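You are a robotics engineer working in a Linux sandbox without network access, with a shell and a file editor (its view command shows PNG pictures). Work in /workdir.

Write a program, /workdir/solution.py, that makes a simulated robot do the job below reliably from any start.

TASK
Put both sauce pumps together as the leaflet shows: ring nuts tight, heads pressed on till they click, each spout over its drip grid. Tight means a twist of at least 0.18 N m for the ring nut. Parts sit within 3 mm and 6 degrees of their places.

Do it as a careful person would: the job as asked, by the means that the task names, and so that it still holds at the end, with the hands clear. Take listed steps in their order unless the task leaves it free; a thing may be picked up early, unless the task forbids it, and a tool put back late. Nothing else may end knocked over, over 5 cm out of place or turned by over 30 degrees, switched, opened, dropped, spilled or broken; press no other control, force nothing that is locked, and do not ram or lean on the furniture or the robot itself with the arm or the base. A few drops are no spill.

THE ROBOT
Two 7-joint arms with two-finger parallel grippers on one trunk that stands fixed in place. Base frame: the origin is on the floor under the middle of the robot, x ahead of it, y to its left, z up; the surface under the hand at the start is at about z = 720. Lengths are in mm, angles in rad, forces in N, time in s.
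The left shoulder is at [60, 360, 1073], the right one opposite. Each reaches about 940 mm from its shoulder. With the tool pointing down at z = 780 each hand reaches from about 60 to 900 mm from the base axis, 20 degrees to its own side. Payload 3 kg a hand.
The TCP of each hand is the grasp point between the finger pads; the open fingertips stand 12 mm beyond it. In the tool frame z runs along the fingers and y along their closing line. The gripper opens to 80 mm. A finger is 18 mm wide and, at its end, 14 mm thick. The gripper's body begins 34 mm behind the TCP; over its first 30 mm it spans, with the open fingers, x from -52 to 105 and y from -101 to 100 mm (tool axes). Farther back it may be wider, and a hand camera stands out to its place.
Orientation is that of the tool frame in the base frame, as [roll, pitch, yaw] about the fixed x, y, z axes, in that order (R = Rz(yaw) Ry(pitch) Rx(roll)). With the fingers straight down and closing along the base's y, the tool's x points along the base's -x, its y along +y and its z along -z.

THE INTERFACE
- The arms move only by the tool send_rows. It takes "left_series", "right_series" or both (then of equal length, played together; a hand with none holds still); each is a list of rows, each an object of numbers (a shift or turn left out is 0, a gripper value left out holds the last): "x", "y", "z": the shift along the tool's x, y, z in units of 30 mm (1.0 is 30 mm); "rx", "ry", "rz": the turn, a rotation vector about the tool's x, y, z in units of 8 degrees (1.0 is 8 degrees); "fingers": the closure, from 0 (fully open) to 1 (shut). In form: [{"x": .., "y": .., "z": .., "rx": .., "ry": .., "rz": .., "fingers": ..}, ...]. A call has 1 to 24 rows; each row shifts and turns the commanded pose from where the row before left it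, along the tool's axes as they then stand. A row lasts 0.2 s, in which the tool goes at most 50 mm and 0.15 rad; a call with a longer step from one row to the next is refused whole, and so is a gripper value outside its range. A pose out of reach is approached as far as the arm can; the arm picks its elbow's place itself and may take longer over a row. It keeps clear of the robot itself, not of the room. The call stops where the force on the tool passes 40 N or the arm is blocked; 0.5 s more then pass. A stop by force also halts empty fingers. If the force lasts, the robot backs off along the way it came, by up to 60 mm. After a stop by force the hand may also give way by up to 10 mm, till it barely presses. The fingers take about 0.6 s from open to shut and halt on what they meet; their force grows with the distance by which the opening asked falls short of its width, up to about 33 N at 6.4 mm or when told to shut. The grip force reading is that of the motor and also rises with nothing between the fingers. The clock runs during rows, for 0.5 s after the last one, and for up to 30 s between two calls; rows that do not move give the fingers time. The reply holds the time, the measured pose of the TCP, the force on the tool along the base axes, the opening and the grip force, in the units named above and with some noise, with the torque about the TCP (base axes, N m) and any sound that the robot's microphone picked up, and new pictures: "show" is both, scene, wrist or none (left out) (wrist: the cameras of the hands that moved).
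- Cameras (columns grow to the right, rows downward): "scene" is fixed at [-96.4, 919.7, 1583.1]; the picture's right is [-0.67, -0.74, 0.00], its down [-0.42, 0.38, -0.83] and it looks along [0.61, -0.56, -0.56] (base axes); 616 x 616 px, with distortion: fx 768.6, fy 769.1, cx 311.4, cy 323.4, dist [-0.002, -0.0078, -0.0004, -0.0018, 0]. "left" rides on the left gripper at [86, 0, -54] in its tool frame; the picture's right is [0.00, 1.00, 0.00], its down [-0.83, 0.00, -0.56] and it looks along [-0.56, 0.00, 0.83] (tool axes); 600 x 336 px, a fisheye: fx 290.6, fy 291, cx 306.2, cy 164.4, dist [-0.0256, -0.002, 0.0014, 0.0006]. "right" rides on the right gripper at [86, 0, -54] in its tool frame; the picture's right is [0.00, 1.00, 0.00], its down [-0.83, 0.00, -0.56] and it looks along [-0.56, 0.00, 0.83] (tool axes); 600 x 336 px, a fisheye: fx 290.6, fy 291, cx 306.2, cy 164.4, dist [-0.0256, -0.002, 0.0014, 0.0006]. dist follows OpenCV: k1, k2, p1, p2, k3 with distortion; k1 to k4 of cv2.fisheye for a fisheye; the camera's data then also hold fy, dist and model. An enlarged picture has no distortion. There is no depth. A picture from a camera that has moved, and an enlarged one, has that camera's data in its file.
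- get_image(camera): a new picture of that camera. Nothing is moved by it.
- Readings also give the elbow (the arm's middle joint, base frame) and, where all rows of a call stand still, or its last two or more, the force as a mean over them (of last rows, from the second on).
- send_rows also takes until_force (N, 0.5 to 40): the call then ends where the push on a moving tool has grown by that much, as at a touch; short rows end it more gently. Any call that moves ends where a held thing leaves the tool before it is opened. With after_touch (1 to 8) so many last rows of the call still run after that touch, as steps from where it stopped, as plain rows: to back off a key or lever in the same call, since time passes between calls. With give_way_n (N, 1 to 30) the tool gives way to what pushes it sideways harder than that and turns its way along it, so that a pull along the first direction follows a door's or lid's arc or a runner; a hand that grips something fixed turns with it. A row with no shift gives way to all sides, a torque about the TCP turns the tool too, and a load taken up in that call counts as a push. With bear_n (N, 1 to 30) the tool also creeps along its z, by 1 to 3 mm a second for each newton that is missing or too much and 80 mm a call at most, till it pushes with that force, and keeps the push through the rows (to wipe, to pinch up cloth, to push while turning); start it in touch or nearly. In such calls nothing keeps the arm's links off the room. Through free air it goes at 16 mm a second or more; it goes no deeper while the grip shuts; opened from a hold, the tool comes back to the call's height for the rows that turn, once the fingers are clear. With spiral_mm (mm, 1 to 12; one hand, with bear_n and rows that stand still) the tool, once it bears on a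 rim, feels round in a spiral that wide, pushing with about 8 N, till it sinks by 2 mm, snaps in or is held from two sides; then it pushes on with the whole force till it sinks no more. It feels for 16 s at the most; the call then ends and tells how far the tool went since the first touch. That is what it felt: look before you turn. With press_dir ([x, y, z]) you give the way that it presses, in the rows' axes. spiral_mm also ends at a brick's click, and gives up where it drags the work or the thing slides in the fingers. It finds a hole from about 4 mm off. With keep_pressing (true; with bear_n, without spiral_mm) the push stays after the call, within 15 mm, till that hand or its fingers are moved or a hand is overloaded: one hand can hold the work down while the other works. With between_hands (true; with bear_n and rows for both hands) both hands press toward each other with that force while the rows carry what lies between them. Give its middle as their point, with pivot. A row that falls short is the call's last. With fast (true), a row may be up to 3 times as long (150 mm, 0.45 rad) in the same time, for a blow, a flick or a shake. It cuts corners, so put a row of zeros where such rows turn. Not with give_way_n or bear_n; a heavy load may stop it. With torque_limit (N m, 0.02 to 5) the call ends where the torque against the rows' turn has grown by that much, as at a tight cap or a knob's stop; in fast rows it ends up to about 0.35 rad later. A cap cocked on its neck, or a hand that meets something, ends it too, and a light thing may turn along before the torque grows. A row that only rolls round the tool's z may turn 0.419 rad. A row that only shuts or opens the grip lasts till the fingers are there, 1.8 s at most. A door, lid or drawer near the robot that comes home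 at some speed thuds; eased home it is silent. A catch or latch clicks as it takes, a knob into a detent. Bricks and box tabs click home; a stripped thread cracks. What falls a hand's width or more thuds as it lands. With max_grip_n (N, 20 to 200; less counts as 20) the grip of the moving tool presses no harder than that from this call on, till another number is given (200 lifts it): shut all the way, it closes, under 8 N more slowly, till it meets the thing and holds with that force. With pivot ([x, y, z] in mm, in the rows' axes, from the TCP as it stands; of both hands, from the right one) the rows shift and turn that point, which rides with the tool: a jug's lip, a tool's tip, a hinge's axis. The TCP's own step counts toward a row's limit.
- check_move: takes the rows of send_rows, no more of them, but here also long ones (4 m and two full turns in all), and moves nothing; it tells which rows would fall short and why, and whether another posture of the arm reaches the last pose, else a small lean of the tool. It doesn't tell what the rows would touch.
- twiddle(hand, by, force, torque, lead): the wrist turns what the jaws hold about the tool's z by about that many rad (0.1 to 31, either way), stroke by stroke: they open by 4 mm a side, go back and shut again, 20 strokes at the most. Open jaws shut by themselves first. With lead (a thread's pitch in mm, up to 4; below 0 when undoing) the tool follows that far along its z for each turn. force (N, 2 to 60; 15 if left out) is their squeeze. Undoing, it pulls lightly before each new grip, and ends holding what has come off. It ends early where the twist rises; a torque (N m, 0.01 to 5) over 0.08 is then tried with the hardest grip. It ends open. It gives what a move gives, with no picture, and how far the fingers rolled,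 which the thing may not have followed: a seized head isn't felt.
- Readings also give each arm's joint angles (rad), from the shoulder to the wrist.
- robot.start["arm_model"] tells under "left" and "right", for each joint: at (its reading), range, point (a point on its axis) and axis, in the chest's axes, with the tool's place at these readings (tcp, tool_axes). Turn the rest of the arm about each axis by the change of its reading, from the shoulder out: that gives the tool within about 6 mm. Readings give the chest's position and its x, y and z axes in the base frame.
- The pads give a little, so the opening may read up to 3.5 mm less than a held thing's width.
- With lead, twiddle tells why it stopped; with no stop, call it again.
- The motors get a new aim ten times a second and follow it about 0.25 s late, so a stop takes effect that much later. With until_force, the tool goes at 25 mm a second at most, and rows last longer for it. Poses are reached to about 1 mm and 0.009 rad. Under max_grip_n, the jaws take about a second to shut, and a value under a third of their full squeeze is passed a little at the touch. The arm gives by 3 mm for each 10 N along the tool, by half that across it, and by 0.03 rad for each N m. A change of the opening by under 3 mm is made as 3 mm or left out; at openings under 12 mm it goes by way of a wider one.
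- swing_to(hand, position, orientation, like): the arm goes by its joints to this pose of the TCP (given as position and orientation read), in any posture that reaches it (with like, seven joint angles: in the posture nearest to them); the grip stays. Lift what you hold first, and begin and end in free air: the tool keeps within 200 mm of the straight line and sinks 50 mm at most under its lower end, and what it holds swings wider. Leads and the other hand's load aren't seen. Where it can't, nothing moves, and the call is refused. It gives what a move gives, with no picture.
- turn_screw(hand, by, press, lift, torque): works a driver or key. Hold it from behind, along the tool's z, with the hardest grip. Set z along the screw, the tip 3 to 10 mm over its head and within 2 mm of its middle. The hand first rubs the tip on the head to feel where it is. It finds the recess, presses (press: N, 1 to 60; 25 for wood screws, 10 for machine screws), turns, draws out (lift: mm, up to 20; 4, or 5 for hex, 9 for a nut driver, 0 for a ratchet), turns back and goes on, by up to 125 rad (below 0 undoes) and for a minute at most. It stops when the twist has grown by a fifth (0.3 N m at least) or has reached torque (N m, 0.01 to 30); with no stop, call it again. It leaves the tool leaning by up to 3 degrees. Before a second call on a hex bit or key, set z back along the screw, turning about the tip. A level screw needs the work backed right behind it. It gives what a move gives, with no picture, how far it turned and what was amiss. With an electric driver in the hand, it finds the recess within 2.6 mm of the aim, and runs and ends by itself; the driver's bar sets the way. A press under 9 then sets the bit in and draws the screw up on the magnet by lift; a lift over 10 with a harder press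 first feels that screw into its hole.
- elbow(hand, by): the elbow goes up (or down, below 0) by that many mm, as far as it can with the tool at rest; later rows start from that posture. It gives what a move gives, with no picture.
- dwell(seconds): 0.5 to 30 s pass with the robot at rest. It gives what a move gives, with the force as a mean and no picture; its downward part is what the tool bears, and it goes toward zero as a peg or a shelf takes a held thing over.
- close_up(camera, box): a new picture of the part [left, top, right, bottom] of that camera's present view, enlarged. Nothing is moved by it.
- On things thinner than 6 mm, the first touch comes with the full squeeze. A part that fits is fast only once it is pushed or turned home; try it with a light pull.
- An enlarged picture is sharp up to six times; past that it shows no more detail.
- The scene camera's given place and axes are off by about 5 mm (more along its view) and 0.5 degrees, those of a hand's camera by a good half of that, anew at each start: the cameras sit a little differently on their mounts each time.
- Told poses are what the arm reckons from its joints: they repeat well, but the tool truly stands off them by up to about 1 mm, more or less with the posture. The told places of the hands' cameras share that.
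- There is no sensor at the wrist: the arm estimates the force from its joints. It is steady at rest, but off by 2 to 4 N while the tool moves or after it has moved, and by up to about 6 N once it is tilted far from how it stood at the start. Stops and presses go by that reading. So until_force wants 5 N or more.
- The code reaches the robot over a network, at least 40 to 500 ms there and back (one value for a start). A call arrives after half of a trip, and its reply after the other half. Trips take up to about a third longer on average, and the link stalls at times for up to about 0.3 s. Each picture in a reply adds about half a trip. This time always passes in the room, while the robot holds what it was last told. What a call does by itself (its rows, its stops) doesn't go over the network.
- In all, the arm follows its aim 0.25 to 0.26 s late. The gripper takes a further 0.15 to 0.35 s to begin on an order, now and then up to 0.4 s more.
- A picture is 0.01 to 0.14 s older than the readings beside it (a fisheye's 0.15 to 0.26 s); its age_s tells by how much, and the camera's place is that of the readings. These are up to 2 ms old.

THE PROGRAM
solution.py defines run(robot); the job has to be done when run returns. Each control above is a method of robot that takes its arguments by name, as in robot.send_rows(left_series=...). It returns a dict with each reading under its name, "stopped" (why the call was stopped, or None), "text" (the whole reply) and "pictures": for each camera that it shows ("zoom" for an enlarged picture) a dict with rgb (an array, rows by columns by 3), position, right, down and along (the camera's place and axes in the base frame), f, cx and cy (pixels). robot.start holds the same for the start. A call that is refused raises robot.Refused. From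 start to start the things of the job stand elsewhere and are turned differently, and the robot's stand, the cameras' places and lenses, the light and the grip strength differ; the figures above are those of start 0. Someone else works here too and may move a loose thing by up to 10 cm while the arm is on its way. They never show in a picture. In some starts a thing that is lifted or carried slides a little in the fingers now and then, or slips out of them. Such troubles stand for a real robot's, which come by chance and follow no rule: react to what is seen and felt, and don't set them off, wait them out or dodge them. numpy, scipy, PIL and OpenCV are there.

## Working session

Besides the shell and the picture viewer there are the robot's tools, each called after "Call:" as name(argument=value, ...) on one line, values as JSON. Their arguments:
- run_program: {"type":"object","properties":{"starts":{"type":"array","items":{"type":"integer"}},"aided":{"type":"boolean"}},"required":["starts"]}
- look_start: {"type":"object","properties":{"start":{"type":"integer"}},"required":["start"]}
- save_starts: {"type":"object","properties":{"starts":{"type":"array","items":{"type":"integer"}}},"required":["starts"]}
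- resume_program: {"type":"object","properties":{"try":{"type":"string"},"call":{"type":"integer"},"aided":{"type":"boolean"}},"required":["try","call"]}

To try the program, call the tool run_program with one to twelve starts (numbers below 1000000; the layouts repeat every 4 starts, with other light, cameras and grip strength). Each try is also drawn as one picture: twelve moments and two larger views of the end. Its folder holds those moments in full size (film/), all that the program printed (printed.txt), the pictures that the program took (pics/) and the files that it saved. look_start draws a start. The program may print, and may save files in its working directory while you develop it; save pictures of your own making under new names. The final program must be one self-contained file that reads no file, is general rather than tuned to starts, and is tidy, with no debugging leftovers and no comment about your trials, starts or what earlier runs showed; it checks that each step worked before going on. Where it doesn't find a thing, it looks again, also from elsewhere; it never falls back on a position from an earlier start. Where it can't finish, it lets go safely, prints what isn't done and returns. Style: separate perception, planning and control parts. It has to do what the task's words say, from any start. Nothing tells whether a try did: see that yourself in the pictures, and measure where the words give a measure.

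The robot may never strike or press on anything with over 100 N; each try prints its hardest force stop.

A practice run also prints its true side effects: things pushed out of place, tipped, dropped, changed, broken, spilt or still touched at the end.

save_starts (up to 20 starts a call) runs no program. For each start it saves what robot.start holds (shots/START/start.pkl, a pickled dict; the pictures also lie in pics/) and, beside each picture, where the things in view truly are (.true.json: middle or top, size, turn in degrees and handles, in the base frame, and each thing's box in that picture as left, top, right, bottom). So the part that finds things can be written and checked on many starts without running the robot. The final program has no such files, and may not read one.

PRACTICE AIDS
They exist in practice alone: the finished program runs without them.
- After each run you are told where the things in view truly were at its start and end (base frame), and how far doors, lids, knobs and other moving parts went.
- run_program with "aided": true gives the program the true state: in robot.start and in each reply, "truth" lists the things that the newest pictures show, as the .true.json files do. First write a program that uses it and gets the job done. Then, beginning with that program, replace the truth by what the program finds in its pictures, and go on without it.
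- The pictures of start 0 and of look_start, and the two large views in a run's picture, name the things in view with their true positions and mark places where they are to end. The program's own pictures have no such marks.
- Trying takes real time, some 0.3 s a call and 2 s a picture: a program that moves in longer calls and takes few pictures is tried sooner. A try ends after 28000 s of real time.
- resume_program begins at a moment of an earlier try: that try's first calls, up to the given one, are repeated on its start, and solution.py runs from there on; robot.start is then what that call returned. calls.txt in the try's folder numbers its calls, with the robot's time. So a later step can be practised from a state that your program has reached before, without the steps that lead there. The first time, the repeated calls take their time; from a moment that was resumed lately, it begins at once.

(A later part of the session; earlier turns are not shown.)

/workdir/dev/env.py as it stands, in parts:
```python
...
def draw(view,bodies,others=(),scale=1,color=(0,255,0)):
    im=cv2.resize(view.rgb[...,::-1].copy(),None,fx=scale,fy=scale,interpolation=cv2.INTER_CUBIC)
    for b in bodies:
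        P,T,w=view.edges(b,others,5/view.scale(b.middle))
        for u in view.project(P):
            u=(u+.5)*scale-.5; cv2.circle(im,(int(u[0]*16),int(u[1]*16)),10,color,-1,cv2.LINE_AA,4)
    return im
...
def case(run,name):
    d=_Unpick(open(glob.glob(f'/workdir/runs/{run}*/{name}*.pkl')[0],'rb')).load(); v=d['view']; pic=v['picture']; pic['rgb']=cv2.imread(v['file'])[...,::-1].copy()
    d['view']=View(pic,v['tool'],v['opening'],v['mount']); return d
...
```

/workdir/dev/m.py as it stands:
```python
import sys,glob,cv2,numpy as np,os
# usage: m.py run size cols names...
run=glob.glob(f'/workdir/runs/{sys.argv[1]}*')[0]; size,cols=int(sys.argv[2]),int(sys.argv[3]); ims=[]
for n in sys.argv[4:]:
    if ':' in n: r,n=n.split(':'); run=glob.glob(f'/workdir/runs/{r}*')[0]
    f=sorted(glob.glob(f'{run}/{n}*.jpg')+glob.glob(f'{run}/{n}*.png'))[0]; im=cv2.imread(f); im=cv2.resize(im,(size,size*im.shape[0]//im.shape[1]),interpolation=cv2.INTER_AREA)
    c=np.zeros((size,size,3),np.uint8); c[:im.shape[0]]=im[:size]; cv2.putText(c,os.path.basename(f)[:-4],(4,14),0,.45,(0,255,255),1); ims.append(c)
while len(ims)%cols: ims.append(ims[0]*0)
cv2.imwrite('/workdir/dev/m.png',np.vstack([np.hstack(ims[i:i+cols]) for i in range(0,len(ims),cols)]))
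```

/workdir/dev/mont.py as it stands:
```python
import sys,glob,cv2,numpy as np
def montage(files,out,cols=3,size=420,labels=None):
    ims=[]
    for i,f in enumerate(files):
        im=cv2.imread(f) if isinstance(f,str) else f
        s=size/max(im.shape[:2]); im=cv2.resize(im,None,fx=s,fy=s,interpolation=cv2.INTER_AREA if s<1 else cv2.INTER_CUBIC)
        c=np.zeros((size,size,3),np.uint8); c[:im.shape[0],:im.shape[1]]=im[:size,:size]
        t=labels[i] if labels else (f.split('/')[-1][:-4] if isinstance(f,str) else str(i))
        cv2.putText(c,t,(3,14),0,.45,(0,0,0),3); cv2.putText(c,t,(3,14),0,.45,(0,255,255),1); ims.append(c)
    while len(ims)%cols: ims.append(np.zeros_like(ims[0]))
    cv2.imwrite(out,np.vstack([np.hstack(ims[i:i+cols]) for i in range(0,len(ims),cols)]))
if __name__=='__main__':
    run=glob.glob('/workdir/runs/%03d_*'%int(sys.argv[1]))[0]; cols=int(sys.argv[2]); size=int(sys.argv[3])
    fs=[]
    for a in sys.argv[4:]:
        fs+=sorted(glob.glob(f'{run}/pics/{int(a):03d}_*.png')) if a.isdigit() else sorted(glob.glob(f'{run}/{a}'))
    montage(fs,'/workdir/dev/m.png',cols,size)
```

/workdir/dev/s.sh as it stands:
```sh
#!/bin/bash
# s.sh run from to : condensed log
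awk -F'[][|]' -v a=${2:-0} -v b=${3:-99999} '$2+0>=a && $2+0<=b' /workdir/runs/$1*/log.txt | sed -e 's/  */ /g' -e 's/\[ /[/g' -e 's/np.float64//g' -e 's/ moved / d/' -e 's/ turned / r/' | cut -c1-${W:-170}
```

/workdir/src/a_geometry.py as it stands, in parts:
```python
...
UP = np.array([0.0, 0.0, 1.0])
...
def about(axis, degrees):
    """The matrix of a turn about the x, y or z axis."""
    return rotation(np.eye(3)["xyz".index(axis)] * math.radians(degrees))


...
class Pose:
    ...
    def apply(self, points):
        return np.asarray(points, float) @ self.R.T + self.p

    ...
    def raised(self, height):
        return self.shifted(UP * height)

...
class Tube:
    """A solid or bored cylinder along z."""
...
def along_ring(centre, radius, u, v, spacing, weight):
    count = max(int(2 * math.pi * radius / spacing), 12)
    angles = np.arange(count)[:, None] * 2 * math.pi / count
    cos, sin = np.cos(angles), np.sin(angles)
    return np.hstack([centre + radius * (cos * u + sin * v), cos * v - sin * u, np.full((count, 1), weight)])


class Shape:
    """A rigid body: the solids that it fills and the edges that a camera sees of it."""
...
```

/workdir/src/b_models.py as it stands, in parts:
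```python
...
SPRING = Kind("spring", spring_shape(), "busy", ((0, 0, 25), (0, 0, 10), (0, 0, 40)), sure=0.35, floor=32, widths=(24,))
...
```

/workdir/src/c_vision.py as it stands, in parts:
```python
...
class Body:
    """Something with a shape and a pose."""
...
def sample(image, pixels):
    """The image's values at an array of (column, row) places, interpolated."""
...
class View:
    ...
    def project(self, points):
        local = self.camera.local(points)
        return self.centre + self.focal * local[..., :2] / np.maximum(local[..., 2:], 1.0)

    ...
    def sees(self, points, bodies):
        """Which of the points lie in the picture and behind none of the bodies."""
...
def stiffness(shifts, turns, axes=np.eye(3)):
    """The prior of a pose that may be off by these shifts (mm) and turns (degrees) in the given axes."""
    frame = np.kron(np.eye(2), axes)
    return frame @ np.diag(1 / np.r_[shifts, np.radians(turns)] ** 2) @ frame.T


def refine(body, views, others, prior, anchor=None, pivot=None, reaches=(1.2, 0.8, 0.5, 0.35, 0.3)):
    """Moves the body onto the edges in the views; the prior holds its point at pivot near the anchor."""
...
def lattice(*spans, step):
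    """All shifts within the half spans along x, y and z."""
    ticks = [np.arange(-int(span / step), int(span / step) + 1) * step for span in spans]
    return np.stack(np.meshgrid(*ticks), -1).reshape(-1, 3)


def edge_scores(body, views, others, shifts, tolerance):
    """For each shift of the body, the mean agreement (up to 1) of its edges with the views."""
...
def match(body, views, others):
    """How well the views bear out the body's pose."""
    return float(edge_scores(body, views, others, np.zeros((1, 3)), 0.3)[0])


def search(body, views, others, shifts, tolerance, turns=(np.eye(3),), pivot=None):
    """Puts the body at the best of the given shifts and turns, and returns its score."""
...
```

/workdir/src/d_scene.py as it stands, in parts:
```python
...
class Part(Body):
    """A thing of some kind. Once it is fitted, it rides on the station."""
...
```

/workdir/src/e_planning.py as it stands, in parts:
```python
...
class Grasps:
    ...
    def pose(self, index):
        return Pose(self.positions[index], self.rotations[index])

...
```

View /workdir/start0/pics/000_scene.png

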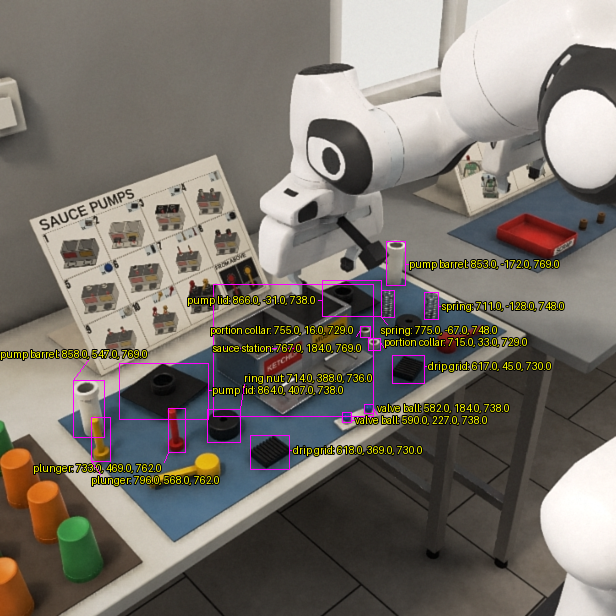

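```bash
cd /workdir && ls runs/ && ls runs/018*/ | head -50 && W=200 dev/s.sh 018 | head -120
```

```text
002_start1
003_start0
004_start0
005_start0
006_start0
008_start0
009_start0
010_start10
010_start17
010_start3
010_start8
011_start0
011_start1
012_start0
013_start0
013_start1
014_start1
015_start1
016_start1
017_start1
018_start1
calls.txt
film
film.png
job0546.pkl
job0575.pkl
log.txt
o0512_1.jpg
o0512_1.pkl
o0517_2.jpg
o0517_2.pkl
o0526_3.jpg
o0526_3.pkl
o0526_4.jpg
o0526_4.pkl
o0529_5.jpg
o0529_5.pkl
o0529_6.jpg
o0529_6.pkl
o0533_7.jpg
o0533_7.pkl
o0533_8.jpg
o0533_8.pkl
o0546_9.jpg
o0546_9.pkl
o0551_0.jpg
o0551_0.pkl
o0556_1.jpg
o0556_1.pkl
o0564_2.jpg
o0564_2.pkl
o0564_3.jpg
o0564_3.pkl
o0568_4.jpg
o0568_4.pkl
o0568_5.jpg
o0568_5.pkl
o0571_6.jpg
o0571_6.pkl
o0571_7.jpg
o0571_7.pkl
o0586_8.jpg
o0586_8.pkl
p0512_zoom.jpg
p0517_zoom.jpg
p0526_zoom.jpg
p0529_zoom.jpg
p0533_zoom.jpg
p0546_zoom.jpg
p0551_zoom.jpg
p0556_zoom.jpg
[506|767] route portion collar left cost 0.5 tilt 10 yaw -0->-10 to [823. 264. 858.]
[507|769] send_ l 2 [823.9 264.7 974.2] F [0.5 -0.6 -0.4] M [0.13 0.15 -0.09] w 61.8 
[508|772] swing l 0 [637. 57.3 974.1] F [-0.4 -0.8 0.5] M [0.25 0.1 -0.07] w 61.8 [0.2 0.4 0.3 1.9 -0.3 0.8 0.7]
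[509|773] send_ l 3 [636.5 56.7 899.4] F [-0.5 -0.3 0.2] M [0.07 0.1 0.02] w 61.8 
[512|775] * confirm portion collar 0.85 at [663.5 57.2 723.4] d[0.7 0.3 -0. ] r[-0. -0. 0.] lean 0.0 o0512_1
[513|778] send_ l 1 {'fingers': (0.6)} [636.7 57.1 899. ] F [-0.4 -0.5 -0.7] M [0.07 0.1 0.02] w 31.9 
[514|780] send_ l 5 [662.9 57.7 768.9] F [-0.4 -0.1 0.8] M [0.09 0.12 0.05] w 31.9 
[517|782] * confirm portion collar 1.01 at [663.2 57.4 724.1] d[-0.3 0.2 0.8] r[0. -0. 0.] lean 0.0 o0517_2
[518|783] send_ l 1 [663.1 57.8 759.1] F [-1.6 -0.8 1.1] M [0.23 -0.05 -0.09] w 31.9 
[519|785] send_ l 5 {'until_force': 7.0} [663. 57.9 740.4] F [-0.1 0.1 1.1] M [0.11 0.12 -0.05] w 31.9 
[520|786] send_ l 1 {'fingers': 1.0} [662.9 58. 740.3] F [-0.2 0.1 1.1] M [0.1 0.12 -0.05] w 20.5 
[520|786] * grip portion collar 20.5 22
[521|787] send_ l 1 [662.3 57.9 769.9] F [-0.3 0.6 1.1] M [0.07 0.16 -0.07] w 20.5 
[522|790] send_ l 7 [663.2 57.8 976.6] F [0. -0.1 -0.3] M [0.12 0.15 -0.17] w 20.5 
[523|792] swing l 0 [822.9 264.8 981.8] F [0.6 -0.2 -0.2] M [0.09 0.12 -0.13] w 20.5 [0.3 0.7 -0.3 1.3 0.2 1. -0.2]
[526|794] * in hand portion collar 0.68 at [823.1 265.2 965.5] d[0.3 0.6 0. ] r[0.1 0.3 0. ] lean 0.3 o0526_3
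[526|794] * guide red plunger 0.73 at [822. 265.7 817.8] d[-1.1 1.3 0.2] r[0.4 1.1 0. ] lean 1.2 o0526_4
[527|796] send_ l 2 [822.7 264.8 937. ] F [-0.8 1. -0.5] M [0.03 0.05 -0.05] w 20.5 
[529|797] * in hand portion collar 0.72 at [822.4 265.4 921.1] d[-1. 0.1 0.5] r[0.1 0.7 -0. ] lean 0.6 o0529_5
[529|797] * guide red plunger 0.87 at [821.9 265.6 818.2] d[-0.1 -0.1 0.4] r[-0.2 -0.1 0. ] lean 1.0 o0529_6
[530|798] send_ l 1 [824. 264.7 919. ] F [-0.5 0. 0.3] M [0.07 0.03 -0.12] w 20.5 
[531|800] send_ l 1 [823. 264.9 917.6] F [-1. -0.5 -0.1] M [0.12 -0.02 -0.16] w 20.5 
[533|800] * in hand portion collar 0.72 at [823. 265.5 901.7] d[0.2 0. -0.3] r[0.1 0.1 0. ] lean 0.4 o0533_7
[533|800] * guide red plunger 0.81 at [821.6 265.6 819. ] d[-0.4 -0. 0.8] r[0.3 2. -0. ] lean 3.1 o0533_8
[534|802] send_ l 1 [825. 264.9 915.3] F [-0.2 -0.8 0.2] M [0.2 0.14 0.02] w 20.5 
[535|803] send_ l 1 [825.3 263.8 915.4] F [-0.1 -1.2 -0.1] M [0.26 0.14 -0.02] w 20.5 
[536|804] send_ l 1 [825.3 263.9 915.6] F [-0.3 -1.2 -0.1] M [0.24 0.12 -0.01] w 20.5 
[536|804] * lined up [-0.23 -0.41 -0.22] 0.04757511992081597
[536|804] stem top [30.14 58.48 174.13]
[537|807] send_ l 9 {'until_force': 7.0} [825.9 264.2 906. ] F [-1. -0.6 0. ] M [0.18 -0.03 0.02] w 20.5 
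[537|807] @ feel 32 False part [30.52 58.35 167.31] F [-1. -0.6 0. ] M [0.18 -0.03 0.02] w 20.5 False
[538|809] send_ l 9 {'until_force': 7.0} [825.2 264.2 880.8] F [-0.9 -0.9 1.3] M [0.11 0.17 -0.08] w 20.5 
[538|809] @ feel 5 False part [29.81 58.29 142.11] F [-0.9 -0.9 1.3] M [0.11 0.17 -0.08] w 20.5 False
[539|812] send_ l 10 {'until_force': 7.0} [824.9 264.3 872.5] F [-0.5 -0.8 4.4] M [0.15 0.16 -0.07] w 20.5 
[539|812] @ feel -4 False part [29.5 58.4 133.81] F [-0.5 -0.8 4.4] M [0.15 0.16 -0.07] w 20.5 False
[539|812] * release at [29.5 58.4 133.81] [-0.5 -0.8 4.4]
[540|814] send_ l 1 {'fingers': (0.6)} [824.8 264.6 870.3] F [-0.5 -1.7 0.6] M [0.29 0.08 0.04] w 31.6 
[541|815] send_ l 2 [825. 264. 902.8] F [-0.1 0. 0.3] M [0.04 0.19 -0.13] w 31.6 
[542|817] send_ l 3 [774.5 273.5 943.1] F [-0.6 -0.3 -0.6] M [0.27 0. -0.12] w 31.6 
[546|821] * review portion collar 0.96 at [823. 264.5 856.7] d[-2. -0.4 1.5] r[-0. -0. 0.] lean 0.0 o0546_9
[546|821] * rests at [27.49 57.91 133.94]
[546|821] ==== checkpoint 6 call 546 real 67 cpu 4
[546|821] route red head left cost 1.8 tilt 5 yaw 62->-54 to [825. 265. 879.]
[547|824] send_ l 2 [776.4 273.2 975. ] F [-0.1 0.1 0.8] M [0.11 0.16 -0.08] w 31.6 
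[548|827] swing l 0 [596.5 -108. 976. ] F [0. 1.3 0.4] M [-0.07 0.12 -0.11] w 31.6 [0.7 0.6 -0. 1.5 0. 1.1 1.6]
[549|829] send_ l 3 [597.2 -107.9 889.8] F [-0.4 0. 0.1] M [0.07 0.09 -0.13] w 31.6 
[551|830] * confirm red head 0.89 at [606.6 -47.3 722.5] d[1.6 0.4 -0.2] r[0. -0. -0.] lean 0.0 o0551_0
[552|832] send_ l 1 {'fingers': (0.4)} [597.3 -107.8 889.8] F [-0.7 0. 0. ] M [0.12 0.01 -0.11] w 47.6 
[553|834] send_ l 5 [606.1 -47.1 780.7] F [-0.7 0.3 0.1] M [0.05 0.05 -0.03] w 47.6 
[556|836] * confirm red head 0.83 at [606.8 -46.5 722.4] d[0.2 0.8 -0.1] r[0. 0. 0.6] lean 0.0 o0556_1
[557|838] send_ l 1 [607.2 -46.9 771.2] F [-0.2 -0.4 0.8] M [0.2 0.12 0.01] w 47.6 
[558|840] send_ l 8 {'until_force': 7.0} [607.1 -46.8 740. ] F [-0.2 0.7 0.8] M [0.03 0.1 -0.09] w 47.6 
[559|842] send_ l 1 {'fingers': 1.0} [607. -46.7 740.1] F [-0.2 0.9 0.9] M [0.02 0.11 -0.07] w 37.8 
[559|842] * grip red head 37.8 38
[560|843] send_ l 2 [607. -46.3 769.6] F [0.2 0.2 -0.7] M [0.18 0.05 -0.1 ] w 37.8 
[561|846] send_ l 8 [607.8 -45.9 980.2] F [-0.5 -0.4 0.1] M [0.17 0. 0.04] w 37.8 
[562|850] swing l 0 [825.1 264.8 984.5] F [-1.4 -1.6 0.6] M [0.3 0.01 -0.1 ] w 37.8 [0.2 0.7 -0.2 1.2 0.2 1.1 -0.9]
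[564|851] * in hand red head 0.72 at [827.1 264.9 967.5] d[1. 0.3 0.7] r[-0.4 -0.7 0.1] lean 3.8 o0564_2
[564|851] * guide red plunger 0.69 at [820.3 265.6 819.2] d[-1.2 0. 0.2] r[-0.5 -0.4 -0. ] lean 2.6 o0564_3
[565|853] send_ l 2 [822.5 264.8 938.4] F [-0.1 -0.7 -0.2] M [0.22 0.14 -0.05] w 37.8 
[568|855] * in hand red head 0.74 at [824.2 265.3 921.7] d[-0.2 0. -0.2] r[0.1 0. 0. ] lean 3.2 o0568_4
[568|855] * guide red plunger 0.55 at [820.1 266.5 819.2] d[-0.2 1. -0. ] r[0.4 -0.3 0. ] lean 2.4 o0568_5
[569|857] send_ l 1 [821.8 266. 920.9] F [-0.4 -0.1 -1.3] M [0.08 0.03 -0.08] w 37.8 
[571|858] * in hand red head 0.74 at [823.1 266.4 903.8] d[-0.3 0.2 0.1] r[0. -0. 0.1] lean 3.2 o0571_6
[571|858] * guide red plunger 0.32 at [820.8 264.9 819.2] d[0.7 -1.6 0. ] r[-0.1 0.3 0. ] lean 2.6 o0571_7
[572|860] send_ l 1 [822.9 263.7 917.3] F [-0.5 0.4 -0.1] M [0.11 0.09 -0.03] w 37.8 
[572|860] * lined up [-0.12 -0.3 0.13] 0.08135020564520665
[572|860] stem top [28.81 57.93 174.37] hold [1.53 0.76 17.03]
[573|864] send_ l 24 {'until_force': 7.0} [823.9 263.6 905.1] F [-1.2 -1.8 -0.2] M [0.21 0.04 -0.04] w 37.8 STOP:stopped in row 17 (left hand): the force on the tool changed by as much as was asked; t
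[573|864] @ feel True part [29.72 57.56 165.3 ] F [-1.2 -1.8 -0.2] M [0.21 0.04 -0.04] w 37.8 False
[575|865] ==== checkpoint 6 call 575 real 131 cpu 6
[576|867] send_ l 5 {'bear_n': 8, 'press_dir': [0.11673324714446587, -0.030378761775677658, 0.9926985845885378]} [824.5 263.4 904.4] F [-1.4 -1.4 7.3] M [0.08 0.13 -0.1 ] w 37.8 
[576|867] @ press 8 part [30.43 57.39 164.61] F [-1.4 -1.4 7.3] M [0.08 0.13 -0.1 ] w 37.8 False
[577|869] send_ l 5 {'bear_n': 14, 'press_dir': [0.12070495590320647, -0.03433287851465627, 0.9920945353509931]} [824.7 263.4 903.5] F [-2.7 -2. 13.4] M [0.18 0.16 -0.14] w 37.8 
[577|869] @ press 14 part [30.67 57.42 163.71] F [-2.7 -2. 13.4] M [0.18 0.16 -0.14] w 37.8 False
[578|871] send_ l 5 {'bear_n': 20, 'press_dir': [0.12169758381254772, -0.03631256351009118, 0.9919027653079275]} [824.7 263.3 899.3] F [-2.2 -0.9 17.7] M [0.15 0.26 -0.12] w 37.8 heard: snap 
[578|871] @ press 20 part [30.68 57.36 159.51] F [-2.2 -0.9 17.7] M [0.15 0.26 -0.12] w 37.8 True
[580|872] * release at [30.7 57.34 159.41] [-1.9 -1. 17.6]
[581|874] send_ l 1 {'fingers': (0.4)} [824.5 263.5 897.9] F [-0.7 -0.3 0.1] M [0.12 0.02 -0.09] w 47.8 
[582|876] send_ l 2 [823.6 263.8 932.2] F [-0.4 -0.7 -0.5] M [0.17 0.01 -0.11] w 47.8 
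[583|878] send_ l 3 [756.1 306.1 971.9] F [-1.3 0.2 0.3] M [0.14 -0.04 -0.08] w 47.8 
[586|880] * review red head 0.48 at [822.9 265.7 880.3] d[-3.3 2. 4.6] r[0.2 0.4 -1.1] lean 0.4 o0586_8
[586|880] * rests at [27.28 59.11 157.54]
[586|880] END real 171 cpu 7
```

```bash
cd /workdir && for r in 013_start0 013_start1 014 015; do echo $r; grep -h -E "\* (bore|review|rests)" runs/$r*/log.txt | sed -e 's/  */ /g' | cut -c1-150; done; grep -h "@ turn" runs/016*/log.txt | sed -e 's/  */ /g' | cut -c1-170
```

```text
013_start0
[70|87] * review drip grid 0.85 at [706. 239.9 731.9] moved [ 0.3 -0.3 0.7] turned [ 1. -0.1 -0. ] lean 1.0 o0070_9
[70|87] * rests at [-57.74 57.82 8.64]
[107|128] * review drip grid 0.76 at [713.3 124.4 733.3] moved [1.8 0.2 2.4] turned [ 0.9 -0.3 0. ] lean 0.9 o0107_8
[107|128] * rests at [-55.99 -57.96 10.41]
[145|169] * review lid 0.92 at [793.9 243.8 808.1] moved [-0.4 -0.3 -0.2] turned [-0.1 0.2 -0.1] lean 0.3 o0145_7
[145|169] * rests at [29.78 57.83 84.84]
[209|242] * review lid 0.88 at [796. 125.4 812. ] moved [-1.9 -1.4 1.4] turned [ 0.5 0.6 -0.4] lean 0.8 o0209_0
[209|242] * rests at [ 26.99 -58.71 86.48]
[249|289] * review barrel 0.79 at [793. 245.6 759.5] moved [ 0.3 0.3 -1.6] turned [ 0. -0. 0.] lean 0.0 o0249_9
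[249|289] * rests at [29.59 62.59 34.37]
[286|330] * review barrel 0.90 at [797.9 127. 759.7] moved [ 1.2 -0.7 -0.9] turned [-0. 0. -0.] lean 0.0 o0286_8
[286|330] * rests at [ 28.32 -57.47 35.15]
[324|368] * bore barrel 0.00 at [796.7 244.1 756.8] moved [0. 0. 0.] turned [-0. 0. 0.] lean 0.0 o0324_7
013_start1
[66|99] * review drip grid 0.96 at [737.3 270.9 731.5] moved [ 1.3 1.1 -0.3] turned [0.1 0.3 0.2] lean 0.4 o0066_9
[66|99] * rests at [-56.06 58.85 7.68]
[102|147] * review drip grid 0.87 at [728.6 155. 730.8] moved [-0.5 0.1 -0.3] turned [ 0.5 0.8 -0.3] lean 1.0 o0102_8
[102|147] * rests at [-58.76 -57.89 7.66]
[151|212] * review lid 0.87 at [824.8 265.2 808.6] moved [0.7 0. 0.3] turned [0.2 0.1 0.1] lean 0.3 o0151_0
[151|212] * rests at [30.26 58.03 85.28]
[184|257] * review lid 0.93 at [816.4 149.1 808.8] moved [-0.2 0.7 0.9] turned [-0. 0.1 -0.1] lean 0.1 o0184_9
[184|257] * rests at [ 28.8 -57.78 85.96]
[222|312] * review barrel 0.83 at [825. 264.8 759.9] moved [ 0.8 -0.1 1. ] turned [0.1 0. 0. ] lean 0.1 o0222_8
[222|312] * rests at [29.95 58.26 36.96]
[286|408] * review barrel 0.86 at [816.4 149.5 760.6] moved [-0.2 -0.3 1.9] turned [ 0.1 -0.1 0. ] lean 0.1 o0286_1
[286|408] * rests at [ 28.62 -57.25 37.89]
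[324|456] * bore barrel 0.00 at [825. 264.6 760.6] moved [0. 0. 0.] turned [-0. 0. -0.] lean 0.2 o0324_0
[359|503] * bore barrel 0.00 at [816.7 149.6 760.4] moved [0. 0. 0.] turned [-0. 0. -0.] lean 0.1 o0359_9
[392|547] * bore barrel 0.00 at [824.6 264.2 760.3] moved [0. 0. 0.] turned [-0. 0. -0.] lean 0.2 o0392_8
[457|642] * bore barrel 0.00 at [816.3 149.5 761. ] moved [0. 0. 0.] turned [-0. 0. 0.] lean 0.1 o0457_1
[494|694] * review red plunger 0.29 at [823.6 264. 818.1] moved [-1.7 -0.1 -0.7] turned [-0.2 -0.3 0. ] lean 0.4 o0494_0
[494|694] * rests at [28.77 56.9 95.26]
014
[323|455] * bore barrel 0.00 at [825.3 264.5 760.7] moved [0. 0. 0.] turned [-0. 0. -0.] lean 0.1 o0323_9
[362|510] * bore barrel 0.00 at [824.5 264.4 760.5] moved [0. 0. 0.] turned [-0. 0. -0.] lean 0.1 o0362_8
[395|555] * review red plunger 0.91 at [826.4 264.7 816.3] moved [ 2.9 0.4 -2.4] turned [ 0.3 -0.5 -0. ] lean 0.6 o0395_7
[395|555] * rests at [30.8 58.29 93.54]
015
[432|610] @ turn 0 total 45 None tcp [ 27.71 57.45 142.77] F [ 1. -1.2 4.3] M [ 0.24 0.07 -0.07] yaw -38.2 w 51.0
[436|622] @ turn 1 total 135 None tcp [ 27.87 58.06 140.47] F [-1.3 -1.3 1.4] M [ 0.18 -0.09 -0.01] yaw -38.6 w 51.0
[440|633] @ turn 2 total 225 None tcp [ 27.55 58.34 141.87] F [-2. -0.2 0. ] M [ 0.17 -0.01 -0.05] yaw -38.5 w 51.1
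[444|645] @ turn 3 total 316 None tcp [ 27.78 57.95 140.97] F [ 0.4 -0.2 0.3] M [ 0.22 0.09 -0.13] yaw -38.4 w 51.0
[448|656] @ turn 4 total 406 None tcp [ 27.15 58.31 139.97] F [-3.5 0.9 2.1] M [ 0.27 0.14 -0.16] yaw -38.5 w 51.1
[452|670] @ turn 5 total 495 None tcp [ 28.47 58.1 138.77] F [-2.3 1.4 -0.6] M [0.41 0.11 0.12] yaw -38.2 w 51.1
[456|681] @ turn 6 total 585 None tcp [ 27.87 58.06 138.07] F [-3.9 2.3 2. ] M [0.22 0.16 0.08] yaw -38.4 w 51.0
[460|693] @ turn 7 total 675 None tcp [ 27.98 57.96 138.07] F [-4.3 2.5 4. ] M [ 0.15 -0.05 0.12] yaw -38.4 w 51.1
[464|707] @ turn 8 total 761 stopped in row 15 (left hand): the torque grew by the amount asked; the commanded pose is now the measured one tcp [ 27.95 58.36 138.07] F [-
```

```bash
cd /workdir && python3 dev/m.py 013_start0 330 4 p0324 013_start1:p0324 p0359 p0392 p0457 014:p0323 p0362 018:o0586
```

```text
(no output)
```

View /workdir/dev/m.png

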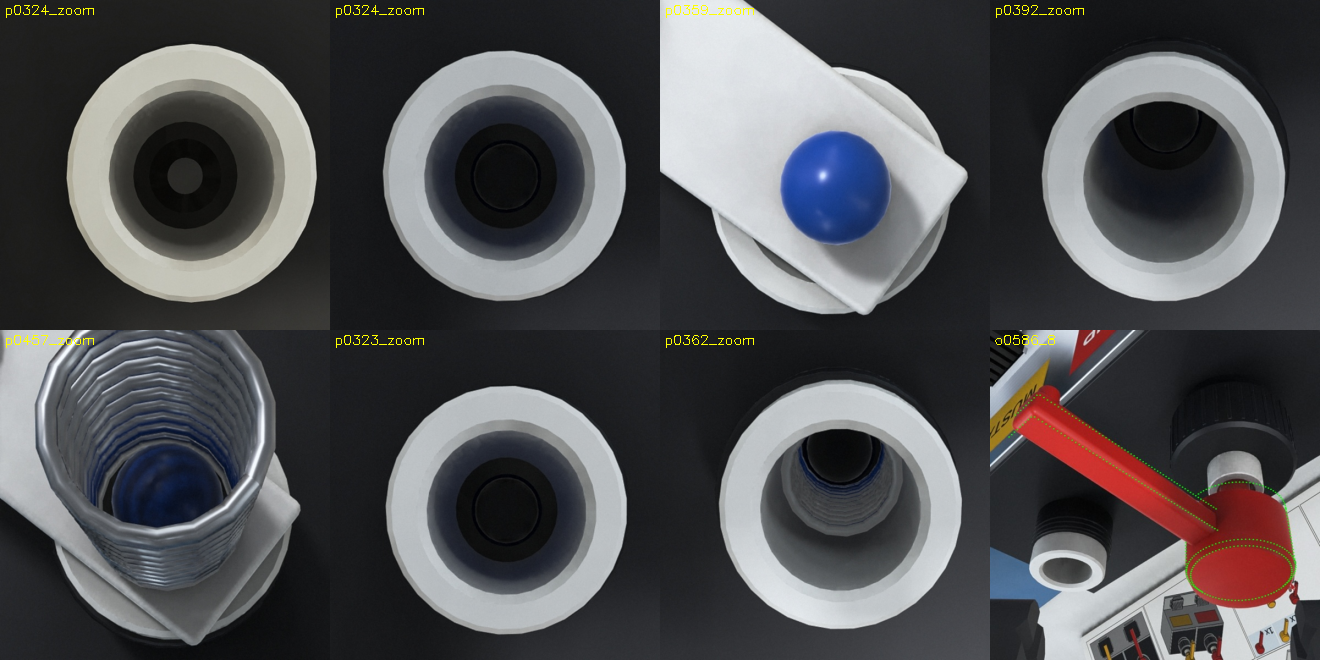

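```bash
cd /workdir/dev && cat > t11.py <<'EOF'
from env import *
for run,n in (('013_start0','o0324'),('013_start1','o0324'),('013_start1','o0359'),('013_start1','o0392'),('013_start1','o0457'),('014','o0323'),('014','o0362')):
    d=case(run,n); b=d['body']; v=d['view']
    search(b,[v],d['others'],lattice(4,4,0,step=.8),.8); refine(b,[v],d['others'],stiffness((3,3,.7),(.02,)*3))
    def col(r,z):
        P=b.pose.apply(along_ring(z*UP,r,*np.eye(3)[:2],1.,1)[:,:3]); s=v.sees(P,[b])
        return sample(v.rgb.astype(np.float32),v.project(P[s])).mean(0) if s.any() else np.ones(3)
    rim=col(16.5,92)
    out=[]
    for z in (15,20,30,40,50):
        c=col(12.6,z)/rim; out.append(c[2]/c[0])
    sp=Part(SPRING,b.pose.raised(7)); 
    wire=Body(Shape([Tube(10.1,(47,50),10)]).wire(11,48.7,1.9),b.pose.raised(7))
    zs=np.arange(-10,20,1.); sc=edge_scores(wire,[v],[b],zs[:,None]*UP,.3)
    print(run,n,'%.2f'%match(b,[v],d['others']),rim,np.array(out),'spring %.2f'%match(sp,[v],[b]),'wire',sc.max().round(2),zs[sc.argmax()], col(3,18)/rim)
d=case('018','o0586'); b=d['body']; v=d['view']; ims=[]
for step,sp in ((1.5,(7,7,7)),(.6,(1.5,1.5,1.5))):
    print(search(b,[v],d['others'],lattice(*sp,step=step),step,[about('z',a) for a in np.arange(-3,4)*step]),b.pose.p,b.pose.yaw)
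refine(b,[v],d['others'],stiffness((2,2,5),(2,2,3))); print(match(b,[v],d['others']),b.pose.p,b.pose.yaw,b.pose.lean)
cv2.imwrite('m.png',draw(v,[b],scale=1.2))
EOF
python3 t11.py
```

```text
013_start0 o0324 0.93 [194.58 194.28 182.44] [0.95 0.95 0.95 0.95 0.96] spring 0.29 wire 0.37 18.0 [0.21 0.2  0.2 ]
013_start1 o0324 0.91 [176.45 181.35 184.44] [1.24 1.31 1.4  1.4  1.39] spring 0.32 wire 0.37 4.0 [0.07 0.07 0.08]
013_start1 o0359 0.40 [194.99 198.43 200.59] [2.99 2.48 1.37 1.07 0.99] spring 0.43 wire 0.53 2.0 [0.21 0.38 0.79]
013_start1 o0392 0.94 [182.49 187.06 190.07] [1.11 1.17 1.32 1.4  1.24] spring 0.17 wire 0.35 16.0 [0.07 0.07 0.07]
013_start1 o0457 0.44 [ 94.48  98.22 103.38] [1.4  1.42 1.41 1.4  1.37] spring 0.10 wire 0.65 19.0 [0.92 0.94 0.96]
014 o0323 0.86 [185.33 190.21 193.29] [1.25 1.32 1.4  1.39 1.38] spring 0.32 wire 0.36 12.0 [0.07 0.07 0.08]
014 o0362 0.93 [200.68 205.55 208.67] [1.02 1.02 1.01 1.03 1.02] spring 0.49 wire 0.73 -3.0 [0.04 0.05 0.05]
0.7917844246076308 [827.38 261.19 878.77] 171.95706822427235
0.6786604505035184 [826.18 262.39 879.97] 172.55706822427237
0.6782764127315939 [825.   263.87 881.4 ] 172.60512360749 0.5555758362986538
```

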